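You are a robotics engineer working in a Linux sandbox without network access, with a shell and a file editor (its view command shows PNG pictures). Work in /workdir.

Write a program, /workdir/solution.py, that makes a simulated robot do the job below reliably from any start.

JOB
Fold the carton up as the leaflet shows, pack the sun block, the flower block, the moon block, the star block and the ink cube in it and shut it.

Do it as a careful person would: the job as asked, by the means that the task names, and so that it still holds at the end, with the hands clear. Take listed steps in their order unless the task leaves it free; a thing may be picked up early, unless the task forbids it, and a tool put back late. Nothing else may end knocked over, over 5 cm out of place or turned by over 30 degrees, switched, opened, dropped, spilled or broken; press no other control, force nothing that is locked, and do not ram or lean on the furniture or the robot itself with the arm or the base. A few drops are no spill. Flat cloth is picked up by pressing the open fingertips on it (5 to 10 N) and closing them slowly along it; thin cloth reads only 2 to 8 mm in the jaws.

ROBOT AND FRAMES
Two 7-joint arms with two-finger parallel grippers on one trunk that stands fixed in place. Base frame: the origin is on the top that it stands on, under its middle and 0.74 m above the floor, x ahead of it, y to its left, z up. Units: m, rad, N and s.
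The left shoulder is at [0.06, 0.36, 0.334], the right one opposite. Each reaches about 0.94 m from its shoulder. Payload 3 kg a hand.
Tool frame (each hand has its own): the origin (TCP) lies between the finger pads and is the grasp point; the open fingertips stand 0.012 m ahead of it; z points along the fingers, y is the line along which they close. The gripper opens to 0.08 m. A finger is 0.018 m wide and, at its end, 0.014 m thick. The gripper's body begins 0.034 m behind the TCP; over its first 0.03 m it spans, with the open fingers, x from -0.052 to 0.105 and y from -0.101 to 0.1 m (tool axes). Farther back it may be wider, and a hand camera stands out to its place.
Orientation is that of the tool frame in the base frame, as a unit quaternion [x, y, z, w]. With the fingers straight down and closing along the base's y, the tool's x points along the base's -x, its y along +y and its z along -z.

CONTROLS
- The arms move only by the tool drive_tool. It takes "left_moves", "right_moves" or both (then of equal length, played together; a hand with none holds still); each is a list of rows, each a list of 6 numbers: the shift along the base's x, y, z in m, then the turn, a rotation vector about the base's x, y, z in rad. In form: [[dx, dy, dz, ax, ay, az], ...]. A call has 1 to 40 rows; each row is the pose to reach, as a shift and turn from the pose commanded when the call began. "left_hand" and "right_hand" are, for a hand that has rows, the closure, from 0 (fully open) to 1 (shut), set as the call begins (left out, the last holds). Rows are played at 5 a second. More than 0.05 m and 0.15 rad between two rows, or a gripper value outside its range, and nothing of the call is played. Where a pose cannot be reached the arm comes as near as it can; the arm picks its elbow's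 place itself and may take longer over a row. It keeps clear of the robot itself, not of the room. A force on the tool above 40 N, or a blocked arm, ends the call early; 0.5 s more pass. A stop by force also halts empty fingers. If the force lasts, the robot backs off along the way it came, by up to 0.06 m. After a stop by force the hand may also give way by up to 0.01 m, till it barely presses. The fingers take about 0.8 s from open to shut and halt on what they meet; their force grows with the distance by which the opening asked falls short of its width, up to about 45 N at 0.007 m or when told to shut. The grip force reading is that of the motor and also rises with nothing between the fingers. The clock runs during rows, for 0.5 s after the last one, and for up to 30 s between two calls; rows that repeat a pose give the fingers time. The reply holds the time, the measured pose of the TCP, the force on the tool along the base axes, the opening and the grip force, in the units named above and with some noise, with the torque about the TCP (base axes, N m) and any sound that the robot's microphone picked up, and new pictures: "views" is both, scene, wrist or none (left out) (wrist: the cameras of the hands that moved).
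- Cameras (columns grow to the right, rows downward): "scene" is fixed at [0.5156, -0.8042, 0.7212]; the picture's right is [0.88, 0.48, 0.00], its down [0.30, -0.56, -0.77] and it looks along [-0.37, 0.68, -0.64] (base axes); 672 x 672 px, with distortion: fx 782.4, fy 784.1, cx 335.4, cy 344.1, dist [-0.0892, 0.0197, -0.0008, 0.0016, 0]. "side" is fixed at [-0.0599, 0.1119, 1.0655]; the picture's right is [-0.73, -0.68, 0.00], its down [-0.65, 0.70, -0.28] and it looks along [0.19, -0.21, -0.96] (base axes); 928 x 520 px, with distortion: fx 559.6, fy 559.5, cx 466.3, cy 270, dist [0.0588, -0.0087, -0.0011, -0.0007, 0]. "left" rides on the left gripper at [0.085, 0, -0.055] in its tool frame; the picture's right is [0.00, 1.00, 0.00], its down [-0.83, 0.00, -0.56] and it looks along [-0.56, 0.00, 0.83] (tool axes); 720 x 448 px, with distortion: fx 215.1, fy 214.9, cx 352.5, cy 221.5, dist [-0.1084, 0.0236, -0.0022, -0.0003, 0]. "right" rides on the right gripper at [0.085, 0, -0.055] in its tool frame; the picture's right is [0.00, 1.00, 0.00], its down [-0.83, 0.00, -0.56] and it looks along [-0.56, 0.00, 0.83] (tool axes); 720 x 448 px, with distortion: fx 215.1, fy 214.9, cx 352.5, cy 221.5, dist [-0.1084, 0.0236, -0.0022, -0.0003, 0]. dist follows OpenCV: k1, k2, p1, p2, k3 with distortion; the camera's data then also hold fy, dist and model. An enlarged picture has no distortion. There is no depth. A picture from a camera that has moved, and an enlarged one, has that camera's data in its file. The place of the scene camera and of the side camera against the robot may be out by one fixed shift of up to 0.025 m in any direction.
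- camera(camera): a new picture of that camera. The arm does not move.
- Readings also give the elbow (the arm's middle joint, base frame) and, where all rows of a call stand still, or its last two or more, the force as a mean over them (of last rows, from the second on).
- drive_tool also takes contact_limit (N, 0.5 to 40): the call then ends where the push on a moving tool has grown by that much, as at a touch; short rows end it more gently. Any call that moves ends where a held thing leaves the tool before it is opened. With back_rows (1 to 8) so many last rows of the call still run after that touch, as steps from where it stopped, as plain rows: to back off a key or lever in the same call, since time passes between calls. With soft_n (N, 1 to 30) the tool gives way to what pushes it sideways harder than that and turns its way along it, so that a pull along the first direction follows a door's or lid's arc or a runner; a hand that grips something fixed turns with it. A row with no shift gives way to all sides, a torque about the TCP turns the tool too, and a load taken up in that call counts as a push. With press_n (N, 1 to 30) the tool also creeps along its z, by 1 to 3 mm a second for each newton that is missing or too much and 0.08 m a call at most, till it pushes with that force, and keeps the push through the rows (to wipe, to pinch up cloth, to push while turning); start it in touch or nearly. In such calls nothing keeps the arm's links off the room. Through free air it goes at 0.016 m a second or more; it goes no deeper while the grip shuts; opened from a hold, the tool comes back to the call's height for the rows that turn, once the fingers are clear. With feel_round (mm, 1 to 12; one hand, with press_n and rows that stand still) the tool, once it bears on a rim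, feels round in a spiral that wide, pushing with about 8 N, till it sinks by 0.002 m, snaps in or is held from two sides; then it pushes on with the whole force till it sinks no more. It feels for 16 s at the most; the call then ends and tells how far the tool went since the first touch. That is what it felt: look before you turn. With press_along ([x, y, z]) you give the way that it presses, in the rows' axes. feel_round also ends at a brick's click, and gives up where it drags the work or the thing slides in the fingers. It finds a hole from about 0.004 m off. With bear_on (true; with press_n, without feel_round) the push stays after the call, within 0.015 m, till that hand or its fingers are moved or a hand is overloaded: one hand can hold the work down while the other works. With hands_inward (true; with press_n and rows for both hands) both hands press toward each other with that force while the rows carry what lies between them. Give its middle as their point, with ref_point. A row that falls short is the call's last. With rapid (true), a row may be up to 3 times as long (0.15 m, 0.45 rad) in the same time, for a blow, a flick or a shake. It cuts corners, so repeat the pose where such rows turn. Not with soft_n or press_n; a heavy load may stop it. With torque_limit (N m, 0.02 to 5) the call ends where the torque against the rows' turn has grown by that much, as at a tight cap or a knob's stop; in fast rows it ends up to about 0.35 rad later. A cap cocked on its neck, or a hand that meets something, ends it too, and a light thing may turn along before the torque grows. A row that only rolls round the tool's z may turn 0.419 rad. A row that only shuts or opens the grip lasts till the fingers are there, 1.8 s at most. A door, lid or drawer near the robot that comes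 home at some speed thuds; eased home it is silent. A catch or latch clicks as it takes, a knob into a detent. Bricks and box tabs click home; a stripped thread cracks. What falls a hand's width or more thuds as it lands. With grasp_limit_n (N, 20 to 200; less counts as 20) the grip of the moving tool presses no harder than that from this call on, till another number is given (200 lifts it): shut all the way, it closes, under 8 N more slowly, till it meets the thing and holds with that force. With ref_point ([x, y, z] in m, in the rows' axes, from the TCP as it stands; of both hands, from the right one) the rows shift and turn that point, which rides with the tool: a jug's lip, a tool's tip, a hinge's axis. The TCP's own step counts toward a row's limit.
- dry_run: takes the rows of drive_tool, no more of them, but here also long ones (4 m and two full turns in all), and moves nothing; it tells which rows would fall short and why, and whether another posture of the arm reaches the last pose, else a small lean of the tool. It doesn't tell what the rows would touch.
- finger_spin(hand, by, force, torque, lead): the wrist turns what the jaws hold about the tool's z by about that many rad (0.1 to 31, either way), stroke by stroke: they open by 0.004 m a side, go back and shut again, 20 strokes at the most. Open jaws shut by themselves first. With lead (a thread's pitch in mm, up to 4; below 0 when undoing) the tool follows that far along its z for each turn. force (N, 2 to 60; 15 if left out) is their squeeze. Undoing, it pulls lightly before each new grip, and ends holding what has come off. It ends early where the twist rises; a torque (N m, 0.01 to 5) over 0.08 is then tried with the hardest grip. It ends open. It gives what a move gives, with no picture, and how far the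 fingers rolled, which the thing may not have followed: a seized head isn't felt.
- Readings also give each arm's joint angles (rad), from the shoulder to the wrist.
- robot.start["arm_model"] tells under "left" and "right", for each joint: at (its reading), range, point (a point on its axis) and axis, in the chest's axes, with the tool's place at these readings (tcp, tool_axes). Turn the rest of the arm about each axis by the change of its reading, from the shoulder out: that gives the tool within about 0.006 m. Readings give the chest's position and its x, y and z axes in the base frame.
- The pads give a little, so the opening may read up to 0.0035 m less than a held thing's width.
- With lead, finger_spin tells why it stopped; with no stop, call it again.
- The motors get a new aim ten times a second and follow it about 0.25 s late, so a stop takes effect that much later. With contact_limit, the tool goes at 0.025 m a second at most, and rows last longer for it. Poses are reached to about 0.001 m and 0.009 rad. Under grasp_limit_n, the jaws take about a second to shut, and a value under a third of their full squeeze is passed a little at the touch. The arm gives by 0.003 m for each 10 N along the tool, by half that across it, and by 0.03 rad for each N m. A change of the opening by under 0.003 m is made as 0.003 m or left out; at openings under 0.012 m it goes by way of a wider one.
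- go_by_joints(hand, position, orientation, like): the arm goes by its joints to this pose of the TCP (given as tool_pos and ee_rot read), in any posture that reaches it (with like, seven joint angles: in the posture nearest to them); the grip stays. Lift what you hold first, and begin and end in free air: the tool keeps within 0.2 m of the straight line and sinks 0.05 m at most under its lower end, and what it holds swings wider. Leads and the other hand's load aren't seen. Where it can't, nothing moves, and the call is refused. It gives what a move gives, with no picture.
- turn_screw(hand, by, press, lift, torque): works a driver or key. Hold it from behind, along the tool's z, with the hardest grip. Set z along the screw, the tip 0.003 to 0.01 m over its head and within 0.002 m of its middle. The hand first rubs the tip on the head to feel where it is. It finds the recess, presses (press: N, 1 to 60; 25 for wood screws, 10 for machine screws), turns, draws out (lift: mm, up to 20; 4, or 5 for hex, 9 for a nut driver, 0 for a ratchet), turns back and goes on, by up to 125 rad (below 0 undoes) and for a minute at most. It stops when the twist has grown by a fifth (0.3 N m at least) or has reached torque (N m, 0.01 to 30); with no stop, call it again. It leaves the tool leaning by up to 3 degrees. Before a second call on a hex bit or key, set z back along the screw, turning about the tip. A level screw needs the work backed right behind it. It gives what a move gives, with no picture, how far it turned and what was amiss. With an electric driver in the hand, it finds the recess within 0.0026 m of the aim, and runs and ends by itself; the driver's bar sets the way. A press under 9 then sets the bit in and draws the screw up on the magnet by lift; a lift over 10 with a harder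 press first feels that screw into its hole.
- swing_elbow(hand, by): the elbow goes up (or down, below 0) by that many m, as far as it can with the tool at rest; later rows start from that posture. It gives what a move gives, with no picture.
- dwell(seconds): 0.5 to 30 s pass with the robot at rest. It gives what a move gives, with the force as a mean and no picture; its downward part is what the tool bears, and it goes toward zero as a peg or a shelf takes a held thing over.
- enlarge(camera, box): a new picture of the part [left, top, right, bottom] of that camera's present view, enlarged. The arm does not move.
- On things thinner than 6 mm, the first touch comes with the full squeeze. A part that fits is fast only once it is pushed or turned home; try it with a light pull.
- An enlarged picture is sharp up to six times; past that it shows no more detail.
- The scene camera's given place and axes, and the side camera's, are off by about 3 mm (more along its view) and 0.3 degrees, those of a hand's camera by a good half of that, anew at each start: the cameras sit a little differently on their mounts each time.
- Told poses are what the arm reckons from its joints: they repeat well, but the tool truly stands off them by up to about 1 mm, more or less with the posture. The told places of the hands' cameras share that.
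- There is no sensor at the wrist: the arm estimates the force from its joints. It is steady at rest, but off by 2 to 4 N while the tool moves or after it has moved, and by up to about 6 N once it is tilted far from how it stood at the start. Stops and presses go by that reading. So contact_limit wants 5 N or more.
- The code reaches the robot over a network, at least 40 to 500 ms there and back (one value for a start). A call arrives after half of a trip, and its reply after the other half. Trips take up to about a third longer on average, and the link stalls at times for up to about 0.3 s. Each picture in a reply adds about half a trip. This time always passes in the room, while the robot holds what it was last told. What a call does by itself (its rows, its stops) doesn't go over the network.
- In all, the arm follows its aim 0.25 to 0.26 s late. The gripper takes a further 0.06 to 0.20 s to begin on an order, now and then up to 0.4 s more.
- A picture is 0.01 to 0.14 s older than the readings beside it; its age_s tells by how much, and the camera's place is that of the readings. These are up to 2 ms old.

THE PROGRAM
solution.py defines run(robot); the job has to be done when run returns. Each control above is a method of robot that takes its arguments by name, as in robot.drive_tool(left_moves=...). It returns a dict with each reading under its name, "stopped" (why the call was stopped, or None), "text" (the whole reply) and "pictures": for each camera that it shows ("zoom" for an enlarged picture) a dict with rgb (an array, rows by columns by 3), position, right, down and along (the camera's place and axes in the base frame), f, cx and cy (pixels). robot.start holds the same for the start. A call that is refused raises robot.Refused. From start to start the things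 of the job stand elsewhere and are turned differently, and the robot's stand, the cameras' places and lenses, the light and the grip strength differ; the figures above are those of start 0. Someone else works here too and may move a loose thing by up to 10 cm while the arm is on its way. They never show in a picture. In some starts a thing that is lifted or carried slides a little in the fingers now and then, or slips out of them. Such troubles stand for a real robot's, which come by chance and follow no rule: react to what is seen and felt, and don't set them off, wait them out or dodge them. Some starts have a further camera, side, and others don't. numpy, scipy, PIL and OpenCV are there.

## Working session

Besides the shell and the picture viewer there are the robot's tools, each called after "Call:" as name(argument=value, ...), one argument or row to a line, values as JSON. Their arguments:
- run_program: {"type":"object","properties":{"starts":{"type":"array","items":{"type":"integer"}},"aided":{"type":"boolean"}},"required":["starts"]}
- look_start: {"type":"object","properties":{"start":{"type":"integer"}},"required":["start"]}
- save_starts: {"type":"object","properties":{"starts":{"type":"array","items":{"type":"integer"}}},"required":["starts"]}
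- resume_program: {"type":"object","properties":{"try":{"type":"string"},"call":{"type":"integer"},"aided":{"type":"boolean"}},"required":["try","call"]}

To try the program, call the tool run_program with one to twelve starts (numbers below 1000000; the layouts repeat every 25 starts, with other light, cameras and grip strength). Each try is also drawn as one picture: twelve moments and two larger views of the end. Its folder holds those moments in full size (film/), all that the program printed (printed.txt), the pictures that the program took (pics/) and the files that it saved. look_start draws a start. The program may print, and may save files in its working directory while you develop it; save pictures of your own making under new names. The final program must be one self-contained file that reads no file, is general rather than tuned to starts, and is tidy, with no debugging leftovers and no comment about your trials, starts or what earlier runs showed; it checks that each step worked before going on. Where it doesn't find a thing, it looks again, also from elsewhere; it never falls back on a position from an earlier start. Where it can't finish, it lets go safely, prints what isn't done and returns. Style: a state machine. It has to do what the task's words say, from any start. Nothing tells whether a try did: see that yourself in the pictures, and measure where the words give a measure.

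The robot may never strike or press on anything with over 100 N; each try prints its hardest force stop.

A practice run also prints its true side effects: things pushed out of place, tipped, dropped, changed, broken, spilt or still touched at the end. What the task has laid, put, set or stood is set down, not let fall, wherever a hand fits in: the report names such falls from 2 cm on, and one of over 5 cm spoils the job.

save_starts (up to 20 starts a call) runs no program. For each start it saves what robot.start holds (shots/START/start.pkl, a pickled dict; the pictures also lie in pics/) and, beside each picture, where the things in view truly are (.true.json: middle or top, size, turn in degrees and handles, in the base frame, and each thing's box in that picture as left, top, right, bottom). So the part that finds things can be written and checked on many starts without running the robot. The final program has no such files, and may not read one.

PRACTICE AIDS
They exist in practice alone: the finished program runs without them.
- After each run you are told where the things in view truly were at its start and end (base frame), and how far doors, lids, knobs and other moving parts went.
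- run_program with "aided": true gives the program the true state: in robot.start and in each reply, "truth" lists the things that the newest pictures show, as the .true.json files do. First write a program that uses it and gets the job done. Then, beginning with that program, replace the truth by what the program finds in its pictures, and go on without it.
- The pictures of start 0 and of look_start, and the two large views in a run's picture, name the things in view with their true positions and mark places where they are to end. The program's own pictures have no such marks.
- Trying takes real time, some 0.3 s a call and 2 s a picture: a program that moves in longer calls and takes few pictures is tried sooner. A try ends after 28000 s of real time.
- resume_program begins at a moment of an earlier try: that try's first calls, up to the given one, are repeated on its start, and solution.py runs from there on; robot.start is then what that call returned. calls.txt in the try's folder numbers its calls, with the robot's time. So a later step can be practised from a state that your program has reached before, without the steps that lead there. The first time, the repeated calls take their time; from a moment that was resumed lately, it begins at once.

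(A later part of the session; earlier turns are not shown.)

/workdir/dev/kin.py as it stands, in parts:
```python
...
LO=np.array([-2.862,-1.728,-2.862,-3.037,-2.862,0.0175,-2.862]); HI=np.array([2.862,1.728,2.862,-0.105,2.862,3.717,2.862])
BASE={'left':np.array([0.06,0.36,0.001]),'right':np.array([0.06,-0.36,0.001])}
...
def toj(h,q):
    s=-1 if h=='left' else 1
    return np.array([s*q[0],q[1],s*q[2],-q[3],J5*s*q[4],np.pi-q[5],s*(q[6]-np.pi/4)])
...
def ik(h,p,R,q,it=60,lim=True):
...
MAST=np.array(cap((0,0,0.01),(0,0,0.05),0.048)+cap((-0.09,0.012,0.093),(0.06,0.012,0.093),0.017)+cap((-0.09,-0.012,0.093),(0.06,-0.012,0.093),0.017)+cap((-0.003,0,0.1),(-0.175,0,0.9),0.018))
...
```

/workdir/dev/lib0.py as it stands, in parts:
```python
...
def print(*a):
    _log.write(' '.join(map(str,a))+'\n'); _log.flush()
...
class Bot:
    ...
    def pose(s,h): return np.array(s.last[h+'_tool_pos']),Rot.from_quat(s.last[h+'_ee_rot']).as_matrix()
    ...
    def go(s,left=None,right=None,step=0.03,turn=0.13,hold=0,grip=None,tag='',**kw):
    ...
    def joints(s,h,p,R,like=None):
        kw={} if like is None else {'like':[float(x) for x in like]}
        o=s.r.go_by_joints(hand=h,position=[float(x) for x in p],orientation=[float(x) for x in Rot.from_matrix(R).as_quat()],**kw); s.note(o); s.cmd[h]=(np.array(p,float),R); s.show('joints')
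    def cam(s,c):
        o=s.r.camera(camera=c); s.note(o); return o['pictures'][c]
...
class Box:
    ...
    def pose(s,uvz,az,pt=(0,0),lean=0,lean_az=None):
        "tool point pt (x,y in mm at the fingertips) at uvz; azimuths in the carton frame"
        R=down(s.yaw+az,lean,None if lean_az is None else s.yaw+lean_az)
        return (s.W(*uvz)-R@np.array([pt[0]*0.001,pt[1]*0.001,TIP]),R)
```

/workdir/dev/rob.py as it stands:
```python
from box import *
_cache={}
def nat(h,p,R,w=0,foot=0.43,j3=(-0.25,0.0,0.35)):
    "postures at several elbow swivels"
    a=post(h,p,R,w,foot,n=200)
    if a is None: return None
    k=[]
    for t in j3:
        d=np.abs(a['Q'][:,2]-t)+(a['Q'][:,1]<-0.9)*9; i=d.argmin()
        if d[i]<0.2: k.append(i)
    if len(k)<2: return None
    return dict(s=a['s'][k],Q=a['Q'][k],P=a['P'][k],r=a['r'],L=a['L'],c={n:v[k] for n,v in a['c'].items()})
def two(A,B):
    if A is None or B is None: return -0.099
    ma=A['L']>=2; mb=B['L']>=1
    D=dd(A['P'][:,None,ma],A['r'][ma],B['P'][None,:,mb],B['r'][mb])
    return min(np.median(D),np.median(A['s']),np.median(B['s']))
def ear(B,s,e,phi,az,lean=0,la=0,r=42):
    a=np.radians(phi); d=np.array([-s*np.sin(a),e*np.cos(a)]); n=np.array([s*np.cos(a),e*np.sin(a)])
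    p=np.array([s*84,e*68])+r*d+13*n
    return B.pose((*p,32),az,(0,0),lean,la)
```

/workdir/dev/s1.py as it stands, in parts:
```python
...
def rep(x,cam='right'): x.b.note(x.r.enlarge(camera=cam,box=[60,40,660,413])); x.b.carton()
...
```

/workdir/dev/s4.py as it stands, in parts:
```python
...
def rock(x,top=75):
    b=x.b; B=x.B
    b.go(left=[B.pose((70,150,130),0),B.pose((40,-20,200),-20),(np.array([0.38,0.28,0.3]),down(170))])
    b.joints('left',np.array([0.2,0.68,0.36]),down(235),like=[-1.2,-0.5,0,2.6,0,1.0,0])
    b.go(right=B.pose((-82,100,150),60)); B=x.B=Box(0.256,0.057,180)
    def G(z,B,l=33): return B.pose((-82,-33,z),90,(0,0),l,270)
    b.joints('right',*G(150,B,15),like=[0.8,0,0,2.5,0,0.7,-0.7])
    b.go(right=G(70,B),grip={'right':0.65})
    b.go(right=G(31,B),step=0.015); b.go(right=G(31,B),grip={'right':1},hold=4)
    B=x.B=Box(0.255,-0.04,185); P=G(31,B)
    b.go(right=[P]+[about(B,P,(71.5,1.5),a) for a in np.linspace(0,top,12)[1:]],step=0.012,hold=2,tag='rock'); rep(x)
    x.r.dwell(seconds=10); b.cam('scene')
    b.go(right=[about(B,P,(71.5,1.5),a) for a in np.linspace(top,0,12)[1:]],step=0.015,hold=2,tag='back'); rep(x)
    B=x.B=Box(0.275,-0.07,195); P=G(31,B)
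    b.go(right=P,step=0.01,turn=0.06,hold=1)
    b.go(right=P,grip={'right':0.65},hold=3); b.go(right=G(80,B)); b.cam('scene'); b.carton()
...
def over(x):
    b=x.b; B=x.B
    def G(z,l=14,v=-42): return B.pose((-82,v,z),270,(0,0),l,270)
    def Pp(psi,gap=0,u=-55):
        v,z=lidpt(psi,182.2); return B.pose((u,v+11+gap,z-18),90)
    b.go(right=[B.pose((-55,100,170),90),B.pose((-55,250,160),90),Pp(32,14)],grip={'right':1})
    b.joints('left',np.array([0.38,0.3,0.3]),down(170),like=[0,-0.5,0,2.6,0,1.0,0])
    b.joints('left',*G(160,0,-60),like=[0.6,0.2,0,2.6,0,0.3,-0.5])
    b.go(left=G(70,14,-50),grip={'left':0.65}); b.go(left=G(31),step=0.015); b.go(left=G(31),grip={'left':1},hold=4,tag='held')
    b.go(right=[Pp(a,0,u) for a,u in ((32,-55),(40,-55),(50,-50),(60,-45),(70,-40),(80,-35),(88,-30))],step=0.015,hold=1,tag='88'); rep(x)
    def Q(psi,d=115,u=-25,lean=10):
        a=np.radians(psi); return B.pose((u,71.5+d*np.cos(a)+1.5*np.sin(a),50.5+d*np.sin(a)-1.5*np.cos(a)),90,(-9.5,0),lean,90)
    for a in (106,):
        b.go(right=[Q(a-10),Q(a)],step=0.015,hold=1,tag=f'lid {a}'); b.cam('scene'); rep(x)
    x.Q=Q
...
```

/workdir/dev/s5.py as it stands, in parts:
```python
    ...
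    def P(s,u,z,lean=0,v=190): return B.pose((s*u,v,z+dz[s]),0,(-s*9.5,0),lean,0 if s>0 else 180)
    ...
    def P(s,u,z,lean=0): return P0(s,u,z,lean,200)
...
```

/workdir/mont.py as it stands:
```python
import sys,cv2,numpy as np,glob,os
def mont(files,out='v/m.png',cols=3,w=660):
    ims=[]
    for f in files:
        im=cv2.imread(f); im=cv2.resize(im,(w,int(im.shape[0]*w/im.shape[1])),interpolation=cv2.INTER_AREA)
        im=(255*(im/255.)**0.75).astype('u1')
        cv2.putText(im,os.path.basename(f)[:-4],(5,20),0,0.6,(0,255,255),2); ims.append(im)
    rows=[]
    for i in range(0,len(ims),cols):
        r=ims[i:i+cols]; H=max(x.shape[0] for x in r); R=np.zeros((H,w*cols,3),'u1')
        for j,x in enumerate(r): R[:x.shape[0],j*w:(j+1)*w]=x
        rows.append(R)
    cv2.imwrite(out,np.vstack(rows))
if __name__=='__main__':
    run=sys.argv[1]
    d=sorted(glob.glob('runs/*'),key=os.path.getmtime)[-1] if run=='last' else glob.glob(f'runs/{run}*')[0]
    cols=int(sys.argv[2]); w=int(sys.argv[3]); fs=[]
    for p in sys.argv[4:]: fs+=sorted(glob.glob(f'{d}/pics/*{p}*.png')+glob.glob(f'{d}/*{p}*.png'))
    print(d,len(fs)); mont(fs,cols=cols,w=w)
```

```bash
cd /workdir; cat dev/aik.py dev/box.py dev/st.py; cat dev/t12.py | head -40
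```

```text
from kin import *
from kin import _F,_T
def Rz(q):
    c,s=np.cos(q),np.sin(q); T=np.zeros(np.shape(q)+(4,4)); T[...,0,0]=c;T[...,1,1]=c;T[...,0,1]=-s;T[...,1,0]=s;T[...,2,2]=1;T[...,3,3]=1; return T
def inv(T):
    o=np.zeros_like(T); R=np.swapaxes(T[...,:3,:3],-1,-2); o[...,:3,:3]=R; o[...,:3,3]=-(R@T[...,:3,3,None])[...,0]; o[...,3,3]=1; return o
L24=np.hypot(0.316,0.0825); L46=np.hypot(0.384,0.0825); A0=np.arctan2(0.316,0.0825)+np.arctan2(0.384,0.0825)
def aik(h,p,R,n=72):
    E=np.eye(4); E[:3,:3]=R; E[:3,3]=p-BASE[h]
    q7=np.linspace(LO[6],HI[6],n); T6=E@inv(_T)@inv(_F[6]@Rz(q7))
    S=np.array([0,0,0.333]); v=S-T6[:,:3,3]; d=np.linalg.norm(v,axis=1)
    c=(L24**2+L46**2-d*d)/(2*L24*L46); ok=np.abs(c)<1; q4=np.arccos(np.clip(c,-1,1))+A0-2*np.pi
    s5=(inv(_F[2]@_F[3]@Rz(q4)@_F[4])@np.array([0,0,0,1.]))[:,:3]
    s6=np.einsum('nij,ni->nj',T6[:,:3,:3],v); r=np.hypot(s6[:,0],s6[:,1]); ph=np.arctan2(s6[:,0],s6[:,1])
    c=s5[:,2]/r; ok&=np.abs(c)<1; out=[]
    for sg in (1,-1):
        q6=(ph+sg*np.arccos(np.clip(c,-1,1))+1.3)%(2*np.pi)-1.3
        T5=T6@inv(_F[5]@Rz(q6)); s=np.einsum('nij,ni->nj',T5[:,:3,:3],v)
        q5=(np.arctan2(s5[:,1],s5[:,0])-np.arctan2(s[:,1],s[:,0])+np.pi)%(2*np.pi)-np.pi
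        M=(T5@inv(_F[3]@Rz(q4)@_F[4]@Rz(q5)))[:,:3,:3]
        for s2 in (1,-1):
            q2=s2*np.arccos(np.clip(M[:,2,2],-1,1)); q1=np.arctan2(s2*M[:,1,2],s2*M[:,0,2]); q3=np.arctan2(s2*M[:,2,1],-s2*M[:,2,0])
            Q=np.c_[q1,q2,q3,q4,q5,q6,q7]; out.append(Q[ok&(Q>LO).all(1)&(Q<HI).all(1)])
    return np.vstack(out)
def fks(h,Q):
    T=np.tile(np.eye(4),(len(Q),1,1)); T[:,:3,3]=BASE[h]; out=[T]
    for i in range(7): T=T@_F[i]@Rz(Q[:,i]); out.append(T)
    out.append(T@_T); return out
def sph(h,Q,w=0):
    F=fks(h,Q); P=[];r=[];L=[]
    for i,(T,S) in enumerate(zip(F+[F[8]],SPH+[fingers(w)])):
        P.append(np.einsum('nij,kj->nki',T[:,:3,:3],S[:,:3])+T[:,None,:3,3]); r.append(S[:,3]); L+=[i]*len(S)
    return np.concatenate(P,1).astype('f4'),np.concatenate(r).astype('f4'),np.array(L)
def dd(A,ra,B,rb):
    D=(A*A).sum(-1)[...,:,None]+(B*B).sum(-1)[...,None,:]-2*A@np.swapaxes(B,-1,-2)
    return (np.sqrt(np.maximum(D,0))-ra[:,None]-rb[None,:]).min((-1,-2))
def leaf(P,r,foot,y0=-0.5,y1=0.1):
    d=(foot-P[...,0])*0.866+P[...,2]*0.5; s=(P[...,0]-foot)*0.5+P[...,2]*0.866
    e=np.hypot(np.maximum(s-0.306,0),np.maximum(np.maximum(y0-P[...,1],P[...,1]-y1),0))
    return (np.where(e>0,np.hypot(np.maximum(d,0),e),d)-r).min(-1)
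MY=np.diag([1,-1,1.])
def post(h,p,R,w=0,foot=0.31,n=72,nat=True):
    mir=h=='left'
    if mir: p=MY@p; R=MY@R@MY
    Q=aik('right',p,R,n)
    if nat: Q=Q[(np.abs(Q[:,2])<0.9)&(np.abs(Q[:,4])<1.2)]
    if not len(Q): return None
    P,r,L=sph('right',Q,w)
    if mir: P[...,1]*=-1
    m=L>=2; o='left' if h=='right' else 'right'
    OB=np.array([[*BASE[o][:2],z] for z in (0.03,0.1,0.17,0.25,0.33)],'f4'); t=(L>=3)&(L<9)
    c=dict(mast=dd(P[:,m],r[m],MAST[:,:3].astype('f4'),MAST[:,3]),own=np.minimum(dd(P[:,L>=6],r[L>=6],P[:,L<=2],r[L<=2]),dd(P[:,L==5],r[L==5],P[:,L<=1],r[L<=1])),
      wrist=dd(P[:,L>=8],r[L>=8],P[:,L==5],r[L==5])+0.02,leaf=leaf(P[:,m],r[m],foot)+0.01,table=(P[:,t,2]-r[t]).min(1)+0.01,lim=np.minimum(Q-LO,HI-Q).min(1)*0.2+0.01,obase=dd(P[:,m],r[m],OB,np.full(5,0.072)))
    s=np.min(list(c.values()),0); i=np.argsort(-s)
    return dict(s=s[i],Q=Q[i],P=P[i],r=r,L=L,c={k:v[i] for k,v in c.items()})
def why(a,i): return ' '.join(f'{k}={v[i]*1000:.0f}' for k,v in a['c'].items() if v[i]<0.035)
def pair2(Lp,Rp,foot=0.31,show=True,top=14):
    A=post('left',*Lp,foot=foot); B=post('right',*Rp,foot=foot)
    if A is None or B is None:
        if show: print('  none',A is None,B is None)
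        return -1
    def sub(a):
        k=np.where(a['s']>=min(a['s'][0],0.02)-0.005)[0]; k=k[np.argsort(a['Q'][k,2])]; return k[np.unique(np.linspace(0,len(k)-1,top).astype(int))]
    ia,ib=sub(A),sub(B); ma=A['L']>=2; mb=B['L']>=1
    D=dd(A['P'][ia][:,None,ma],A['r'][ma],B['P'][ib][None,:,mb],B['r'][mb])
    sc=np.minimum(np.minimum(D,A['s'][ia,None]),B['s'][None,ib]); i,j=np.unravel_index((np.minimum(sc,0.04)-0.002*(np.abs(A['Q'][ia,2])[:,None]+np.abs(B['Q'][ib,2])[None])).argmax(),sc.shape)
    if show: print(f"  score {sc[i,j]*1000:.0f} arms={D[i,j]*1000:.0f} L[{why(A,ia[i])}] R[{why(B,ib[j])}]",np.round(toj('right',A['Q'][ia[i]]),2).tolist(),np.round(toj('right',B['Q'][ib[j]]),2).tolist())
    return sc[i,j]
if __name__=='__main__':
    p=np.array([0.3,-0.1,0.03]); R=down(195,10); Q=aik('right',p,R); F=fks('right',Q)[8]; print(len(Q),np.abs(F[:,:3,3]-p).max(),np.abs(F[:,:3,:3]-R).max())
    import sys
    xs=np.arange(0.0,0.42,0.03)
    for h,az,lean,la in (('right',180,0,0),('right',270,0,0),('right',90,0,0),('right',0,0,0),('right',180,20,45),('right',270,20,270),('left',90,0,0),('left',270,0,0)):
        print(h,az,lean,la); print('      '+' '.join(f'{x*100:4.0f}' for x in xs))
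        for y in np.arange(0.06,-0.37,-0.04):
            row=[]
            for x in xs:
                a=post(h,np.array([x,y,0.03]),down(az,lean,la),foot=1,n=48); row.append('   .' if a is None or a['s'][0]<0 else f"{min(a['s'][0],0.099)*1000:4.0f}")
            print(f'{y*100:5.0f} '+' '.join(row))
from aik import *
TIP=0.0131
class Box:
    def __init__(s,x,y,yaw): s.o=np.array([x,y,0.]); s.yaw=yaw; s.C=rot(UP,yaw)
    def W(s,u,v,z): return s.o+s.C@np.array([u,v,z])*0.001
    def pose(s,uvz,az,pt=(0,0),lean=0,lean_az=None):
        R=down(s.yaw+az,lean,None if lean_az is None else s.yaw+lean_az)
        return (s.W(*uvz)-R@np.array([pt[0]*0.001,pt[1]*0.001,TIP]),R)
def chk(jl,jr,wl=0,wr=0):
    A=spheres('right',toq('right',np.array(jl)),wl); A[:,1]*=-1; B=spheres('right',toq('right',np.array(jr)),wr); d,i,j=dist(A,B); print(f'{d*1000:.0f} L{A[i,4]:.0f} R{B[j,4]:.0f}',A[i,:3],B[j,:3], 'mast',dist(A[A[:,4]>1],MAST)[0].round(3))
from rob import *
def info(a):
    if a is None: return 'NONE'
    i=np.argsort(a['s'])[len(a['s'])//2]; q=toj('right',a['Q'][len(a['s'])//2])
    return f"{why(a,i)} q={np.round(q,1).tolist()}".replace(', ',',')
def ck(name,L=None,R=None,wl=0,wr=0,foot=0.42):
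    A=nat('left',*L,w=wl,foot=foot) if L else None; B=nat('right',*R,w=wr,foot=foot) if R else None
    s=''
    if A is not None and B is not None:
        ma=A['L']>=2; mb=B['L']>=1
        s=f"arms={np.median(dd(A['P'][:,None,ma],A['r'][ma],B['P'][None,:,mb],B['r'][mb]))*1000:.0f}"
    print(name,s,'L['+info(A)+']' if L else '','R['+info(B)+']' if R else '')
def lidpt(psi,r,h=0):
    a=np.radians(psi); return 71.5+r*np.cos(a)-h*np.sin(a),1.5+r*np.sin(a)+h*np.cos(a)
from sim import *
B=Box(0.24,0.03,180)
def P(s,u,z,lean=0,v=190): return B.pose((s*u,v,z),0,(-s*9.5,0),lean,0 if s>0 else 180)
b=lambda *a:{'left':P(1,*a),'right':P(-1,*a)}
W=[b(124,80),b(124,0,-3),b(110,14,-3),b(103,25,2),b(116,6,2),{'right':P(-1,78,30,6)},{'right':P(-1,50,14,18)},{'right':P(-1,92,31,6)},{'right':P(-1,81,7,18)},{'left':P(1,78,30,3)},{'left':P(1,50,14,12)}]
for lk in ([0.15,0.2,0.35,2.8,0,0.4,0.5],[-0.2,0.2,0.7,2.8,0,0.4,0.5],[1.0,0.2,-0.5,2.8,0,0.4,0.5]):
    print(lk); follow(W,{'left':[1.6,0.3,-0.1,2.3,0.1,0.5,1.3],'right':lk},0.048,show=True)
```

```bash
cd /workdir; cat > dev/s6.py <<'E'
def shut(x):
    b=x.b; B=x.B
    def K(psi,dv=0,az=90,lean=10,u=-20,dz=0):
        a=np.radians(psi); return B.pose((u,71.5+133.3*np.cos(a)+dv,52+133.3*np.sin(a)+dz),az,(0,0),lean,90)
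    b.go(right=[K(106,13,dz=-3),K(106,8,dz=-2),K(106,0,dz=-2)],step=0.004,hold=1,tag='on top')
    def G(v,z,l): return B.pose((-82,v,z),270,(0,0),l,270)
    b.go(left=G(-42,31,14),grip={'left':0.7},hold=3)
    b.go(left=[G(-48,58,14),G(-100,70,10),B.pose((-110,-170,100),270)],step=0.015); rep(x)
    b.go(right=[K(113,1),K(120,1),K(127,1),K(135,1)],step=0.01,hold=1,tag='135'); rep(x)
    b.go(right=[K(144,1),K(155,1)],step=0.01,hold=1,tag='155'); rep(x); b.cam('scene')
    def face(al,d,lean=8,u=-15):
        a=np.radians(al); return B.pose((u,71.5-d*np.cos(a)+1.5*np.sin(a),50.4+d*np.sin(a)+1.5*np.cos(a)),90,(-9.5,0),lean,90)
    b.go(right=[face(24,130),face(23,85)],step=0.01,hold=1,tag='85'); rep(x)
    b.go(right=[face(22,42)],step=0.01,hold=1,tag='42'); rep(x); b.cam('scene')
    def T(v,z=62,lean=8): return B.pose((-10,v,z),270,(-9.5,0),lean,270)
    b.go(left=[T(-130,80),T(-95,67)],grip={'left':1}); rep(x,'left')
    for v in (-72,-64,-58):
        b.go(left=T(v,67),step=0.005,hold=1,tag=f'pushed {v}'); rep(x,'left')
    b.cam('scene')
    for al,z in ((19,63),(16,60),(13,58)):
        b.go(right=face(al,42),left=T(-59,z),step=0.002,hold=1,tag=f'al {al}'); rep(x,'left')
    b.go(left=[T(-100,66),T(-150,90)],step=0.01); rep(x,'left')
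    b.go(right=face(12,100),step=0.01,hold=1,tag='100'); rep(x)
    for al in (8,4,0,-1):
        b.go(right=face(al,100),step=0.003,hold=1,tag=f'al {al}'); rep(x,'left')
    b.cam('scene'); x.r.dwell(seconds=10)
    b.go(right=[face(10,100),face(40,100)],step=0.01,tag='off'); rep(x); b.cam('scene'); x.r.dwell(seconds=10); rep(x)
E
sed -i 's/B=x.B=Box(0.275,-0.07,195)/B=x.B=Box(0.28,-0.045,195)/; s/B.pose((70,150,130),0),B.pose((40,-20,200),-20)/B.pose((100,130,130),0),B.pose((60,-40,200),-20)/' dev/s4.py; ./fk e22 051 212
```

```text
213  l=[380,280,300] q=[1.0,-0.8,-0.7,2.7,-0.5,1.2,0.5] | l lim 11J4@10/20
236  r=[363,-258,123] q=[0.5,-0.2,-0.2,3.0,-0.1,0.4,0.1] | r lim 17J4@6/9
239  r=[359,-245,120] q=[0.4,-0.1,0.2,2.8,-0.8,0.7,1.0] | r lim 21J4@0/9
268  r=[398,-273,93] q=[0.4,0.0,-0.1,2.9,0.0,0.3,-1.6] | r leaf 12@14/15
274  r=[332,-123,179] q=[0.6,-0.3,0.1,2.8,0.1,0.6,-1.2] | r leaf 15@0/18
293  l=[262,60,79] q=[1.0,0.1,0.1,2.9,0.6,0.0,-0.8] | l lim 17J4@3/6
299  l=[272,24,79] q=[1.1,0.2,-0.0,2.8,0.5,0.1,-0.7] | arms 19L8R8@1/3
302  l=[271,25,75] q=[1.1,0.2,0.0,2.8,0.5,0.1,-0.7] r=[306,-83,77] q=[0.7,0.1,0.2,2.8,0.6,0.2,-1.5] | arms 19L5R5@2/4
304  l=[271,25,72] q=[1.1,0.2,0.0,2.8,0.5,0.1,-0.7] r=[306,-82,75] q=[0.7,0.1,0.2,2.8,0.6,0.2,-1.5] | arms 16L5R5@1/3
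306  l=[271,25,70] q=[1.1,0.2,0.0,2.8,0.5,0.0,-0.7] r=[305,-82,73] q=[0.7,0.1,0.2,2.8,0.6,0.1,-1.5] | arms 14L5R5@1/3
308  l=[248,113,102] q=[0.9,-0.1,0.1,3.0,0.6,0.1,-0.8] | arms 20L5R5@0/11; l lim -2J4@10/11

end
```

```bash
cd /workdir; sed -i 's/def T(v,z=62,lean=8): return B.pose((-10,v,z),270,(-9.5,0),lean,270)/def T(v,z=62,u=-20): return B.pose((u,v,z),270,(-9.5,0),10,235)/; s/T(-150,90)/T(-140,90,-70)/; s/def face(al,d,lean=8,u=-15)/def face(al,d,lean=8,u=0)/' dev/s6.py; sed -i 's/B.pose((60,-40,200),-20)/B.pose((30,-20,200),-20),B.pose((-80,-60,230),-20)/' dev/s4.py;  ./fk e22 051 212
```

```text
236  r=[363,-258,123] q=[0.5,-0.2,-0.2,3.0,-0.1,0.4,0.1] | r lim 17J4@6/9
239  r=[359,-245,120] q=[0.4,-0.1,0.2,2.8,-0.8,0.7,1.0] | r lim 21J4@0/9
268  r=[398,-273,93] q=[0.4,0.0,-0.1,2.9,0.0,0.3,-1.6] | r leaf 12@14/15
274  r=[332,-123,179] q=[0.6,-0.3,0.1,2.8,0.1,0.6,-1.2] | r leaf 15@0/18
293  l=[273,63,79] q=[1.0,0.1,0.1,2.8,0.8,0.2,-1.1] | arms 6L5R5@5/6
295  l=[279,41,79] q=[1.0,0.1,0.1,2.8,0.8,0.2,-1.0] | arms -8L5R5@4/6
297  l=[281,33,79] q=[1.0,0.2,0.1,2.7,0.7,0.2,-1.0] | arms -13L5R5@1/3
299  l=[283,27,79] q=[1.0,0.2,0.0,2.7,0.7,0.2,-1.0] | arms -16L5R5@1/3
302  l=[282,28,75] q=[1.0,0.2,0.1,2.7,0.7,0.2,-1.0] r=[291,-87,77] q=[0.7,0.1,0.2,2.8,0.7,0.1,-1.5] | arms -20L5R5@2/4
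304  l=[282,28,72] q=[1.0,0.2,0.1,2.7,0.8,0.2,-1.0] r=[291,-86,75] q=[0.7,0.1,0.2,2.8,0.7,0.1,-1.5] | arms -23L5R5@1/3
306  l=[282,28,70] q=[1.0,0.2,0.1,2.7,0.8,0.2,-1.0] r=[291,-86,73] q=[0.7,0.1,0.2,2.8,0.7,0.1,-1.6] | arms -26L5R5@1/3
308  l=[310,120,102] q=[0.8,-0.0,-0.0,2.9,0.7,0.3,-1.1] | arms -20L5R5@0/12

end
```

```bash
cd /workdir/dev; cat > plan.py <<'E'
"pick the start postures with which the controller's IK follows the waypoints with the best margins"
from sim import *
def track(h,poses,q,w):
    M=MY if h=='left' else np.eye(3); Q=[q]
    for (p0,R0),(p,R) in zip(poses,poses[1:]):
        r=Rot.from_matrix(R@R0.T).as_rotvec(); n=int(np.ceil(max(np.linalg.norm(p-p0)/0.025,np.linalg.norm(r)/0.1)))
        for t in np.linspace(0,1,n+1)[1:]: q,ok=ik('right',M@(p0+(p-p0)*t),M@Rot.from_rotvec(r*t).as_matrix()@R0@M,q,it=6,lim=False)
        Q.append(q)
    return np.array(Q)
def cands(h,poses,w,foot,n=9,y1=0.2):
    M=MY if h=='left' else np.eye(3); Q=aik('right',M@poses[0][0],M@poses[0][1]@M,240)
    Q=Q[(np.abs(Q[:,2])<1.3)&(Q[:,1]>-1.1)&(np.abs(Q[:,4])<1.7)]; out=[]
    pick=[]
    for q in Q[np.argsort(Q[:,2])]:
        if all(np.abs(q-k).max()>0.3 for k in pick): pick.append(q)
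    o='left' if h=='right' else 'right'; OB=np.array([[*BASE[o][:2],z] for z in (0.03,0.1,0.17,0.25,0.33)],'f4')
    for q in pick:
        T=track(h,poses,q,w); P,r,L=sph('right',T,w)
        if h=='left': P[...,1]*=-1
        m=L>=2; t=(L>=3)&(L<9)
        c=dict(mast=dd(P[:,m],r[m],MAST[:,:3].astype('f4'),MAST[:,3]),own=np.minimum(dd(P[:,L>=6],r[L>=6],P[:,L<=2],r[L<=2]),dd(P[:,L>=8],r[L>=8],P[:,L==5],r[L==5])+0.02),
          leaf=leaf(P[:,m],r[m],foot,y1=y1)+0.01,table=(P[:,t,2]-r[t]).min(1)+0.02,lim=np.minimum(T-LO,HI-T).min(1)*0.3,obase=dd(P[:,m],r[m],OB,np.full(5,0.072)))
        out.append(dict(q=T,P=P,r=r,L=L,c=c,s=min(v.min() for v in c.values())))
    out.sort(key=lambda a:-min(a['s'],0.04)+0.002*abs(a['q'][0,2])); return out[:n]
def txt(a): return ' '.join(f'{k}={v.min()*1000:.0f}@{v.argmin()}' for k,v in a['c'].items() if v.min()<0.03)+' '+str(toj('right',a['q'][0]).round(2).tolist()).replace(' ','')
def plan(ways,w=0.0,foot=0.435,name='',show=True,y1=0.2):
    hs=list(ways[0]); cur=dict(ways[0]); seq={h:[] for h in hs}
    for wy in ways:
        cur.update(wy)
        for h in hs: seq[h].append(cur[h])
    C={h:cands(h,seq[h],w[h] if isinstance(w,dict) else w,foot,y1=y1) for h in hs}
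    if any(not c for c in C.values()):
        if show: print(name,'no ik',[h for h in hs if not C[h]])
        return -1
    if len(hs)==1:
        a=C[hs[0]][0]
        if show: print(name,f"{a['s']*1000:.0f}",txt(a))
        return a['s']
    best=None
    for a in C['left']:
        for b in C['right']:
            s=min(a['s'],b['s'],0.04)
            if best and s<best[0]-0.003: continue
            ma=a['L']>=1; mb=b['L']>=1; D=dd(a['P'][:,ma],a['r'][ma],b['P'][:,mb],b['r'][mb])
            D2=dd(a['P'][:,ma&(a['L']<8)],a['r'][ma&(a['L']<8)],b['P'][:,mb],b['r'][mb]).min()
            sc=min(s,D.min())+0.05*min(D2,0.06)-0.001*(abs(a['q'][0,2])+abs(b['q'][0,2]))
            if not best or sc>best[0]: best=(sc,D,a,b,min(s,D.min()),D2)
    sc,D,a,b,s,D2=best
    if show: print(name,f'{s*1000:.0f} arms={D.min()*1000:.0f}@{D.argmin()}/{D2*1000:.0f} L[{txt(a)}] R[{txt(b)}]')
    return s
E
cat > t13.py <<'E'
from plan import *
for st in ((0.28,-0.045,195),(0.28,-0.07,195),(0.29,-0.04,180),(0.28,-0.05,210)):
  B=Box(*st)
  def face(al,d,lean=8,u=-15):
    a=np.radians(al); return B.pose((u,71.5-d*np.cos(a)+1.5*np.sin(a),50.4+d*np.sin(a)+1.5*np.cos(a)),90,(-9.5,0),lean,90)
  for ll,ul,ur in ((8,-10,-15),(0,-10,-15),(8,20,-30),(8,-30,20)):
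    def T(v,z=62): return B.pose((ul,v,z),270,(-9.5,0),ll,270)
    plan([{'left':T(-100,67),'right':face(22,42,u=ur)},{'left':T(-58,67)},{'left':T(-59,58),'right':face(13,42,u=ur)}],name=f'{st} {ll,ul,ur}')
E
time python3 t13.py
```

```text
(0.28, -0.045, 195) (8, -10, -15) 18 arms=18@2/40 L[ [0.87,0.09,0.21,2.89,0.54,0.02,-0.77]] R[ [0.26,0.12,0.6,2.84,0.37,0.14,-1.35]]
(0.28, -0.045, 195) (0, -10, -15) 8 arms=8@2/25 L[ [1.12,0.07,-0.14,2.85,0.05,0.22,-0.37]] R[ [0.26,0.12,0.6,2.84,0.37,0.14,-1.35]]
(0.28, -0.045, 195) (8, 20, -30) 31 arms=31@2/50 L[ [1.24,0.08,-0.02,2.9,0.73,0.02,-0.82]] R[ [-0.03,0.17,0.78,2.81,0.01,0.14,-1.11]]
(0.28, -0.045, 195) (8, -30, 20) 31 arms=31@2/50 L[ [0.29,0.12,0.57,2.9,-0.09,0.02,-0.37]] R[ [0.98,0.06,0.04,2.89,0.78,0.14,-1.59]]
(0.28, -0.07, 195) (8, -10, -15) 18 arms=18@2/38 L[ [1.0,0.12,0.09,2.84,0.44,0.04,-0.65]] R[ [0.1,0.09,0.73,2.88,0.47,0.13,-1.47]]
(0.28, -0.07, 195) (0, -10, -15) 8 arms=8@2/25 L[ [1.08,0.11,-0.07,2.78,0.03,0.25,-0.32]] R[ [-0.21,0.12,0.98,2.9,0.24,0.11,-1.3]]
(0.28, -0.07, 195) (8, 20, -30) 31 arms=31@2/50 L[ [1.29,0.12,-0.07,2.85,0.58,0.04,-0.68]] R[ [-0.31,0.17,0.97,2.86,-0.09,0.13,-1.08]]
(0.28, -0.07, 195) (8, -30, 20) 31 arms=31@2/44 L[ [0.42,0.15,0.46,2.84,-0.19,0.04,-0.25]] R[ [1.3,0.03,-0.31,2.93,0.88,0.14,-1.71]]
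(0.29, -0.04, 180) (8, -10, -15) 18 arms=18@2/40 L[ [0.13,0.15,0.69,2.85,0.01,0.07,-0.77]] R[ [0.9,0.1,0.04,2.83,0.69,0.12,-1.3]]
(0.29, -0.04, 180) (0, -10, -15) 8 arms=8@2/20 L[ [0.67,0.11,0.19,2.79,-0.09,0.25,-0.63]] R[ [0.9,0.1,0.04,2.83,0.69,0.12,-1.3]]
(0.29, -0.04, 180) (8, 20, -30) 31 arms=31@2/50 L[ [1.05,0.09,0.02,2.86,0.76,0.09,-1.25]] R[ [0.0,0.16,0.74,2.84,-0.05,0.09,-0.8]]
(0.29, -0.04, 180) (8, -30, 20) 31 arms=31@2/50 L[ [0.01,0.19,0.72,2.81,-0.21,0.1,-0.65]] R[ [1.1,0.07,-0.04,2.88,0.83,0.1,-1.32]]
(0.28, -0.05, 210) (8, -10, -15) 18 arms=18@2/40 L[ [1.35,0.09,-0.18,2.92,0.42,-0.0,-0.29]] R[ [-0.04,0.17,0.81,2.81,0.09,0.19,-1.42]]
(0.28, -0.05, 210) (0, -10, -15) 8 arms=8@2/25 L[ [1.16,0.07,-0.09,2.86,0.03,0.22,-0.01]] R[ [-0.04,0.17,0.81,2.81,0.09,0.19,-1.42]]
(0.28, -0.05, 210) (8, 20, -30) 31 arms=31@2/50 L[ [1.11,0.09,-0.05,2.92,-0.33,-0.0,0.35]] R[ [-0.27,0.26,0.93,2.75,-0.33,0.22,-1.13]]
(0.28, -0.05, 210) (8, -30, 20) 31 arms=31@2/48 L[ [0.66,0.09,0.23,2.92,-0.42,-0.0,0.26]] R[ [0.47,0.06,0.45,2.88,0.59,0.18,-1.76]]
real	0m3.628s
user	0m3.503s
sys	0m0.316s
```

```bash
cd /workdir; sed -i "s/def T(v,z=62,u=-20): return B.pose((u,v,z),270,(-9.5,0),10,235)/def T(v,z=62,u=20): return B.pose((u,v,z),270,(-9.5,0),8,270)/; s/T(-140,90,-70)/T(-125,90,0)/; s/def face(al,d,lean=8,u=0)/def face(al,d,lean=8,u=-30)/; s/b.go(left=\[T(-130,80),T(-95,67)\],grip={'left':1})/b.joints('left',*T(-125,100,0),like=[1.1,0.09,0,2.9,0,0,-0.2]); b.go(left=[T(-95,67)],grip={'left':1})/" dev/s6.py;  ./fk e22 051 212
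```

```text
236  r=[363,-258,123] q=[0.5,-0.2,-0.2,3.0,-0.1,0.4,0.1] | r lim 17J4@6/9
239  r=[359,-245,120] q=[0.4,-0.1,0.2,2.8,-0.8,0.7,1.0] | r lim 21J4@0/9
268  r=[398,-273,93] q=[0.4,0.0,-0.1,2.9,0.0,0.3,-1.6] | r leaf 12@14/15
274  r=[332,-123,179] q=[0.6,-0.3,0.1,2.8,0.1,0.6,-1.2] | r leaf 15@0/18
293 joints l=[245,87,112] q=[1.2,-0.1,-0.2,3.0,0.2,0.1,-0.5] | l lim 5J4@15/16
294  l=[233,52,79] q=[1.4,0.1,-0.2,2.9,0.8,0.0,-0.9] | l lim 21J4@0/2
298  l=[241,22,79] q=[1.5,0.1,-0.3,2.8,0.7,0.1,-0.8] | arms 19L6R5@1/3
300  l=[243,17,79] q=[1.5,0.2,-0.3,2.8,0.7,0.1,-0.8] | arms 13L6R5@1/3
303  l=[243,18,75] q=[1.5,0.2,-0.2,2.8,0.7,0.1,-0.8] r=[320,-79,77] q=[0.7,0.1,0.2,2.8,0.5,0.2,-1.5] | arms 13L6R5@0/4
305  l=[243,18,72] q=[1.4,0.2,-0.2,2.8,0.8,0.1,-0.8] r=[320,-79,75] q=[0.7,0.1,0.2,2.8,0.6,0.2,-1.5] | arms 12L6R5@1/3
307  l=[243,18,70] q=[1.4,0.2,-0.2,2.8,0.8,0.1,-0.8] r=[320,-78,73] q=[0.7,0.2,0.2,2.8,0.6,0.2,-1.5] | arms 11L6R5@1/3
309  l=[245,87,102] q=[1.3,-0.1,-0.3,3.0,0.2,0.1,-0.5] | arms 18L6R5@0/10; l lim 8J4@9/10

end
```

```bash
cd /workdir; python3 - <<'E'
s=open('/workdir/dev/s4.py').read()
s=s.replace("""    b.go(right=[B.pose((-55,100,170),90),B.pose((-55,250,160),90),Pp(32,14)],grip={'right':1})""","""    b.joints('right',*B.pose((-55,100,170),90),like=[-0.1,-0.2,0.7,2.8,0,0.5,-1.1]); b.go(right=[B.pose((-55,250,160),90),Pp(32,14)],grip={'right':1})""")
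open('/workdir/dev/s4.py','w').write(s)
E
sed -i "s/T(-125,100,0),like/T(-112,90,-10),like/; s/T(-125,90,0)/T(-115,80,-10)/" dev/s6.py;  ./fk e22 051 212
```

```text
236  r=[363,-258,123] q=[0.5,-0.2,-0.2,3.0,-0.1,0.4,0.1] | r lim 17J4@6/9
239  r=[359,-245,120] q=[0.4,-0.1,0.2,2.8,-0.8,0.7,1.0] | r lim 21J4@0/9
269  r=[398,-273,93] q=[-0.2,0.0,0.4,2.9,-0.0,0.3,-1.6] | r leaf 12@8/9
275  r=[332,-123,179] q=[0.2,-0.3,0.6,2.8,0.3,0.6,-1.4] | r leaf 15@0/18
312  r=[305,-23,84] q=[0.4,0.2,0.5,2.7,0.1,0.2,-1.0] | arms 18L8R8@5/7
314  r=[305,-22,77] q=[0.4,0.2,0.5,2.7,0.1,0.2,-1.0] | arms 18L8R8@2/4
316  r=[305,-21,71] q=[0.4,0.2,0.5,2.7,0.0,0.1,-1.0] | arms 18L8R8@0/4
318  r=[305,-21,64] q=[0.4,0.3,0.4,2.7,0.0,0.1,-1.0] | arms 18L8R8@0/4
320  r=[305,-21,62] q=[0.5,0.3,0.4,2.7,0.0,0.1,-1.0] | arms 19L8R8@0/2
324  r=[311,-44,127] q=[0.2,-0.0,0.7,2.8,0.4,0.3,-1.3] | arms 18L8R8@1/8

end
```

Call:
resume_program(
  try="051_start20",
  call=212,
  aided=true,
)

```text
start 20: the program ran to its end; ended at 612 s after 116 calls; force stops 0; side effects: order tray was pushed out of place; gift box lid is still touched; picture: runs/052_start20/film.png
truly, at the start (base frame, m): carton middle [0.244, -0.093, 0.002], turned -165.0 degrees; sun block middle [0.041, 0.163, 0.014], turned -95.0 degrees; carton inside top [0.245, -0.095, 0.003], turned -165.0 degrees; flower block middle [0.102, 0.158, 0.014], turned -95.0 degrees; moon block middle [0.223, 0.149, 0.014], turned -95.0 degrees; star block middle [0.284, 0.144, 0.014], turned -95.0 degrees; ink cube middle [0.162, 0.153, 0.014], turned -95.0 degrees; box folding leaflet middle [0.515, -0.046, 0.133], turned -88.0 degrees; yellow t-shirt middle [0.481, 0.35, 0.036], its own corners (two of the hem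, then the upper outer ends) [[0.402, 0.345, 0.005], [0.474, 0.353, 0.005], [0.53, 0.251, 0.005], [0.426, 0.426, 0.005]], the middle of its top edge [0.565, 0.327, 0.009], 20% lying open; blue basket middle [0.478, 0.34, 0.04], turned -90.0 degrees; carton left side middle [0.347, -0.066, 0.002], turned to -0.0 degrees (shut 90.0, open 0.0); carton left front ear middle [0.322, 0.028, 0.002], turned to -0.0 degrees (shut 90.0, open 0.0); carton left back ear middle [0.371, -0.159, 0.002], turned to 0.0 degrees (shut 90.0, open 0.0); order tray middle [0.162, 0.153, 0.005], turned -5.0 degrees
truly, at the end (base frame, m): carton middle [0.299, -0.077, 0.002], turned -163.0 degrees; carton inside top [0.299, -0.079, 0.003], turned -163.0 degrees; flower block middle [0.099, 0.211, 0.014], turned -89.0 degrees; moon block middle [0.326, -0.073, 0.013], turned -73.0 degrees; star block middle [0.282, 0.213, 0.014], turned -89.0 degrees; ink cube middle [0.272, -0.088, 0.013], turned -73.0 degrees; carton lid flap middle [0.283, -0.024, 0.126], turned to -5.8 degrees (shut 90.0, open 0.0); carton lid middle [0.304, -0.095, 0.083], turned to 67.2 degrees (shut 90.0, open 0.0); carton left lid wing middle [0.373, -0.062, 0.068], turned to 94.5 degrees (shut 90.0, open 0.0); carton wall top middle [0.279, -0.012, 0.051], turned to 84.3 degrees (shut 90.0, open 0.0); carton inner wall middle [0.28, -0.015, 0.027], turned to 94.8 degrees (shut 90.0, open 0.0); carton front wall middle [0.278, -0.009, 0.026], turned to 89.4 degrees (shut 90.0, open 0.0); carton right lid wing middle [0.228, -0.106, 0.068], turned to 91.4 degrees (shut 90.0, open 0.0); carton left side middle [0.377, -0.053, 0.026], turned to 89.4 degrees (shut 90.0, open 0.0); carton right front ear middle [0.229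, -0.027, 0.026], turned to 89.6 degrees (shut 90.0, open 0.0); carton left back ear middle [0.371, -0.127, 0.026], turned to 89.2 degrees (shut 90.0, open 0.0)
truly, parts that move: carton left side turns from 90 (shut) to 0 (open) degrees: -0 at the start, -0 to 89.9 on the way, 89.4 at the end; carton left front ear turns from 90 (shut) to 0 (open) degrees: -0 at the start, -0 to 89.6 on the way, 89.6 at the end; carton left back ear turns from 90 (shut) to 0 (open) degrees: 0 at the start, 0 to 90 on the way, 89.2 at the end; carton wall top turns from 90 (shut) to 0 (open) degrees: 84 at the start, 84 to 84.3 on the way, 84.3 at the end; carton inner wall turns from 90 (shut) to 0 (open) degrees: 95.1 at the start, 94.8 to 95.1 on the way, 94.8 at the end; carton front wall turns from 90 (shut) to 0 (open) degrees: 89.4 at the start, 89.4 to 89.5 on the way, 89.4 at the end; carton right front ear turns from 90 (shut) to 0 (open) degrees: 89.6 at the start, 89.6 to 89.6 on the way, 89.6 at the end; carton left lid wing turns from 90 (shut) to 0 (open) degrees: 0.2 at the start, 0.2 to 158.8 on the way, 94.5 at the end
```

```bash
cd /workdir; ./lw 120 | grep -v '^\[joints\]' | cut -c1-170; python3 mont.py last 4 400 scene
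```

```text
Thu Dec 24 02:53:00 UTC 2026
/workdir/runs/052_start20

=== live from here
[rock] #220 t=439.4 r p=344 -114 120 e=-0.0 0.2 0.5 F=0 2 3 op=3
 carton [0.259, -0.093, 0.07] -175.0 74 {'bw': 74.0, 'llw': 94.7}
[back] #224 t=453.7 r p=334 8 43 e=0.4 0.5 0.8 F=1 -3 4 op=3
 carton [0.256, -0.041, 0.003] -175.0 1 {'bw': 31.6, }
 carton [0.28, -0.046, 0.002] -165.0 0 {'bw': 31.5, }
[pinched] #234 t=467.3 r p=366 -272 120 e=-0.3 -0.4 0.3 F=0 1 2 op=3
 carton [0.282, -0.049, 0.003] -165.0 1 {'bw': 31.7, 'rlw': 91.5, 'l': 2.6, 'llw': 94.6, }
[twist 90] #236 t=469.9 r p=362 -259 123 e=-0.6 -0.3 -0.5 F=1 -1 -1 op=2
 carton [0.281, -0.047, 0.002] -165.0 0 {'bw': 30.6, 'rlw': 91.5, 'l': 2.7, 'llw': 94.6, }
[twist 120] #239 t=472.8 r p=360 -245 120 e=0.2 -0.1 0.3 F=1 -3 2 op=3
 carton [0.281, -0.045, 0.002] -165.0 0 {'bw': 30.8, 'rlw': 91.5, 'l': 2.4, 'llw': 94.6, }
[twist 148] #242 t=475.7 r p=357 -237 108 e=-0.2 -0.0 0.0 F=0 -6 2 op=2
 carton [0.279, -0.043, 0.002] -165.0 1 {'bw': 30.2, 'rlw': 91.5, 'l': 1.9, 'llw': 94.6, }
 carton [0.281, -0.047, 0.002] -165.0 0 {'bw': 32.4, 'rlw': 91.5, 'llw': 94.6, }
[grip] #255 t=502.7 r p=221 213 24 e=0.2 -0.1 -0.5 F=0 -1 1 op=29
[set] #257 t=507.9 r p=309 -46 24 e=-0.3 -0.0 -0.1 F=1 -1 1 op=29
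[grip] #262 t=516.8 r p=160 211 24 e=0.2 -0.2 -0.2 F=1 -1 0 op=30
[set] #264 t=521.9 r p=255 -60 23 e=-0.2 0.4 -0.5 F=0 -0 1 op=30
 carton [0.281, -0.047, 0.002] -165.0 0 {'bw': 32.4, }
[held] #274 t=539.9 l p=348 20 43 e=0.1 0.5 -0.3 F=1 -2 -0 op=3
[88] #275 t=544.1 r p=332 -123 179 e=-0.1 -0.0 0.1 F=-0 -1 1 op=0
 carton [0.282, -0.046, 0.002] -165.0 0 {'l': 7.6, 'llw': 94.6, }
[lid 106] #277 t=546.0 r p=318 -90 173 e=-0.3 0.0 0.4 F=-0 -2 1 op=0
 carton [0.282, -0.046, 0.002] -165.0 0 {'rlw': 91.5, 'l': 15.7, 'llw': 94.5, }
[on top] #280 t=549.0 r p=309 -75 192 e=-0.1 0.2 0.9 F=-1 1 3 op=0
 carton [0.282, -0.047, 0.002] -165.0 0 {'bw': 90.5, 'rlw': 91.5, 'l': 16.1, 'llw': 94.5, }
[135] #284 t=556.7 r p=294 -21 160 e=0.0 0.0 0.3 F=-1 -0 3 op=0
 carton [0.281, -0.045, 0.002] -165.0 0 {'rlw': 91.5, 'l': 44.5, 'llw': 94.5, }
[155] #286 t=558.9 r p=287 5 122 e=-0.1 -0.0 0.3 F=-0 -0 1 op=0
 carton [0.282, -0.047, 0.002] -165.0 0 {'rlw': 91.5, 'l': 64.1, 'llw': 94.5, }
[85] #289 t=561.6 r p=310 -42 97 e=-0.5 -0.2 0.4 F=0 0 2 op=0
 carton [0.299, -0.1, 0.002] -171.0 0 {'rlw': 91.4, 'l': 75.4, 'llw': 94.5, }
[42] #291 t=563.6 r p=321 -80 79 e=0.6 0.1 0.0 F=0 0 2 op=0
 carton [0.305, -0.13, 0.002] -174.0 0 {'rlw': 91.4, 'l': 82.9, 'llw': 94.5, }
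 carton [0.305, -0.131, 0.002] -174.0 0 {'rlw': 91.4, 'l': 82.8, 'llw': 94.5, }
[pushed -72] #297 t=569.1 l p=239 31 78 e=-0.2 0.5 -0.5 F=-0 -1 -2 op=0
 carton [0.305, -0.13, 0.002] -174.0 0 {'rlw': 91.4, 'l': 82.7, 'llw': 94.5, }
[pushed -64] #299 t=570.5 l p=241 22 78 e=0.1 -0.1 -0.5 F=-0 0 -0 op=0
 carton [0.305, -0.13, 0.002] -174.0 0 {'rlw': 91.4, 'l': 82.7, 'llw': 94.5, }
[pushed -58] #301 t=572.0 l p=243 17 78 e=0.0 0.3 -0.6 F=0 -1 -0 op=0
 carton [0.305, -0.13, 0.002] -174.0 0 {'rlw': 91.4, 'l': 82.7, 'llw': 94.5, }
[al 19] #304 t=573.8 l p=243 18 75 e=0.2 0.2 -0.1 F=-0 -2 -1 op=0 r p=321 -79 78 e=0.4 0.1 0.8 F=-0 1 3 op=0
 carton [0.305, -0.13, 0.002] -174.0 0 {'l': 83.4, 'llw': 94.5, }
[al 16] #306 t=575.2 l p=243 18 72 e=0.3 0.4 0.2 F=0 -1 -1 op=0 r p=320 -79 76 e=0.4 -0.3 1.0 F=-1 1 4 op=0
 carton [0.305, -0.13, 0.002] -174.0 0 {'l': 84.4, 'llw': 94.5, }
[al 13] #308 t=576.6 l p=242 18 70 e=-0.3 0.2 0.0 F=-0 -1 0 op=0 r p=320 -78 74 e=0.6 -0.5 1.4 F=1 -2 5 op=0
 carton [0.305, -0.13, 0.002] -174.0 0 {'l': 85.1, 'llw': 94.5, }
 carton [0.305, -0.13, 0.002] -174.0 0 {'l': 85.2, 'llw': 94.5, }
[100] #312 t=581.5 r p=305 -23 84 e=0.2 -0.0 -0.4 F=0 -0 1 op=0
 carton [0.299, -0.078, 0.002] -163.0 0 {'l': 81.1, 'llw': 94.5, }
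[al 8] #314 t=583.1 r p=305 -22 78 e=0.1 -0.2 0.5 F=-0 -1 3 op=0
 carton [0.299, -0.078, 0.002] -163.0 0 {'l': 83.7, 'llw': 94.5, }
[al 4] #316 t=584.8 r p=305 -21 72 e=0.1 -0.2 1.9 F=-1 -2 7 op=0
 carton [0.299, -0.078, 0.002] -163.0 0 {'l': 86.2, 'llw': 94.5, }
[al 0] #318 t=586.4 r p=305 -21 68 e=0.3 -0.4 4.7 F=-2 -5 17 op=0
 carton [0.299, -0.078, 0.002] -163.0 0 {'l': 88.3, 'llw': 94.5, -3.3}
[al -1] #320 t=587.6 r p=305 -21 67 e=0.4 -0.3 5.0 F=-2 -2 15 op=0
 carton [0.299, -0.078, 0.002] -163.0 0 {'l': 89.3, 'llw': 94.5, -28.6}
[off] #324 t=600.9 r p=311 -44 128 e=0.3 0.3 0.0 F=-0 -0 1 op=0
 carton [0.299, -0.077, 0.002] -163.0 0 {'rlw': 91.4, 'l': 67.1, 'llw': 94.5, -5.8}
 carton [0.299, -0.077, 0.002] -163.0 0 {'rlw': 91.4, 'l': 67.2, 'llw': 94.5, -5.8}
runs/052_start20 14
```

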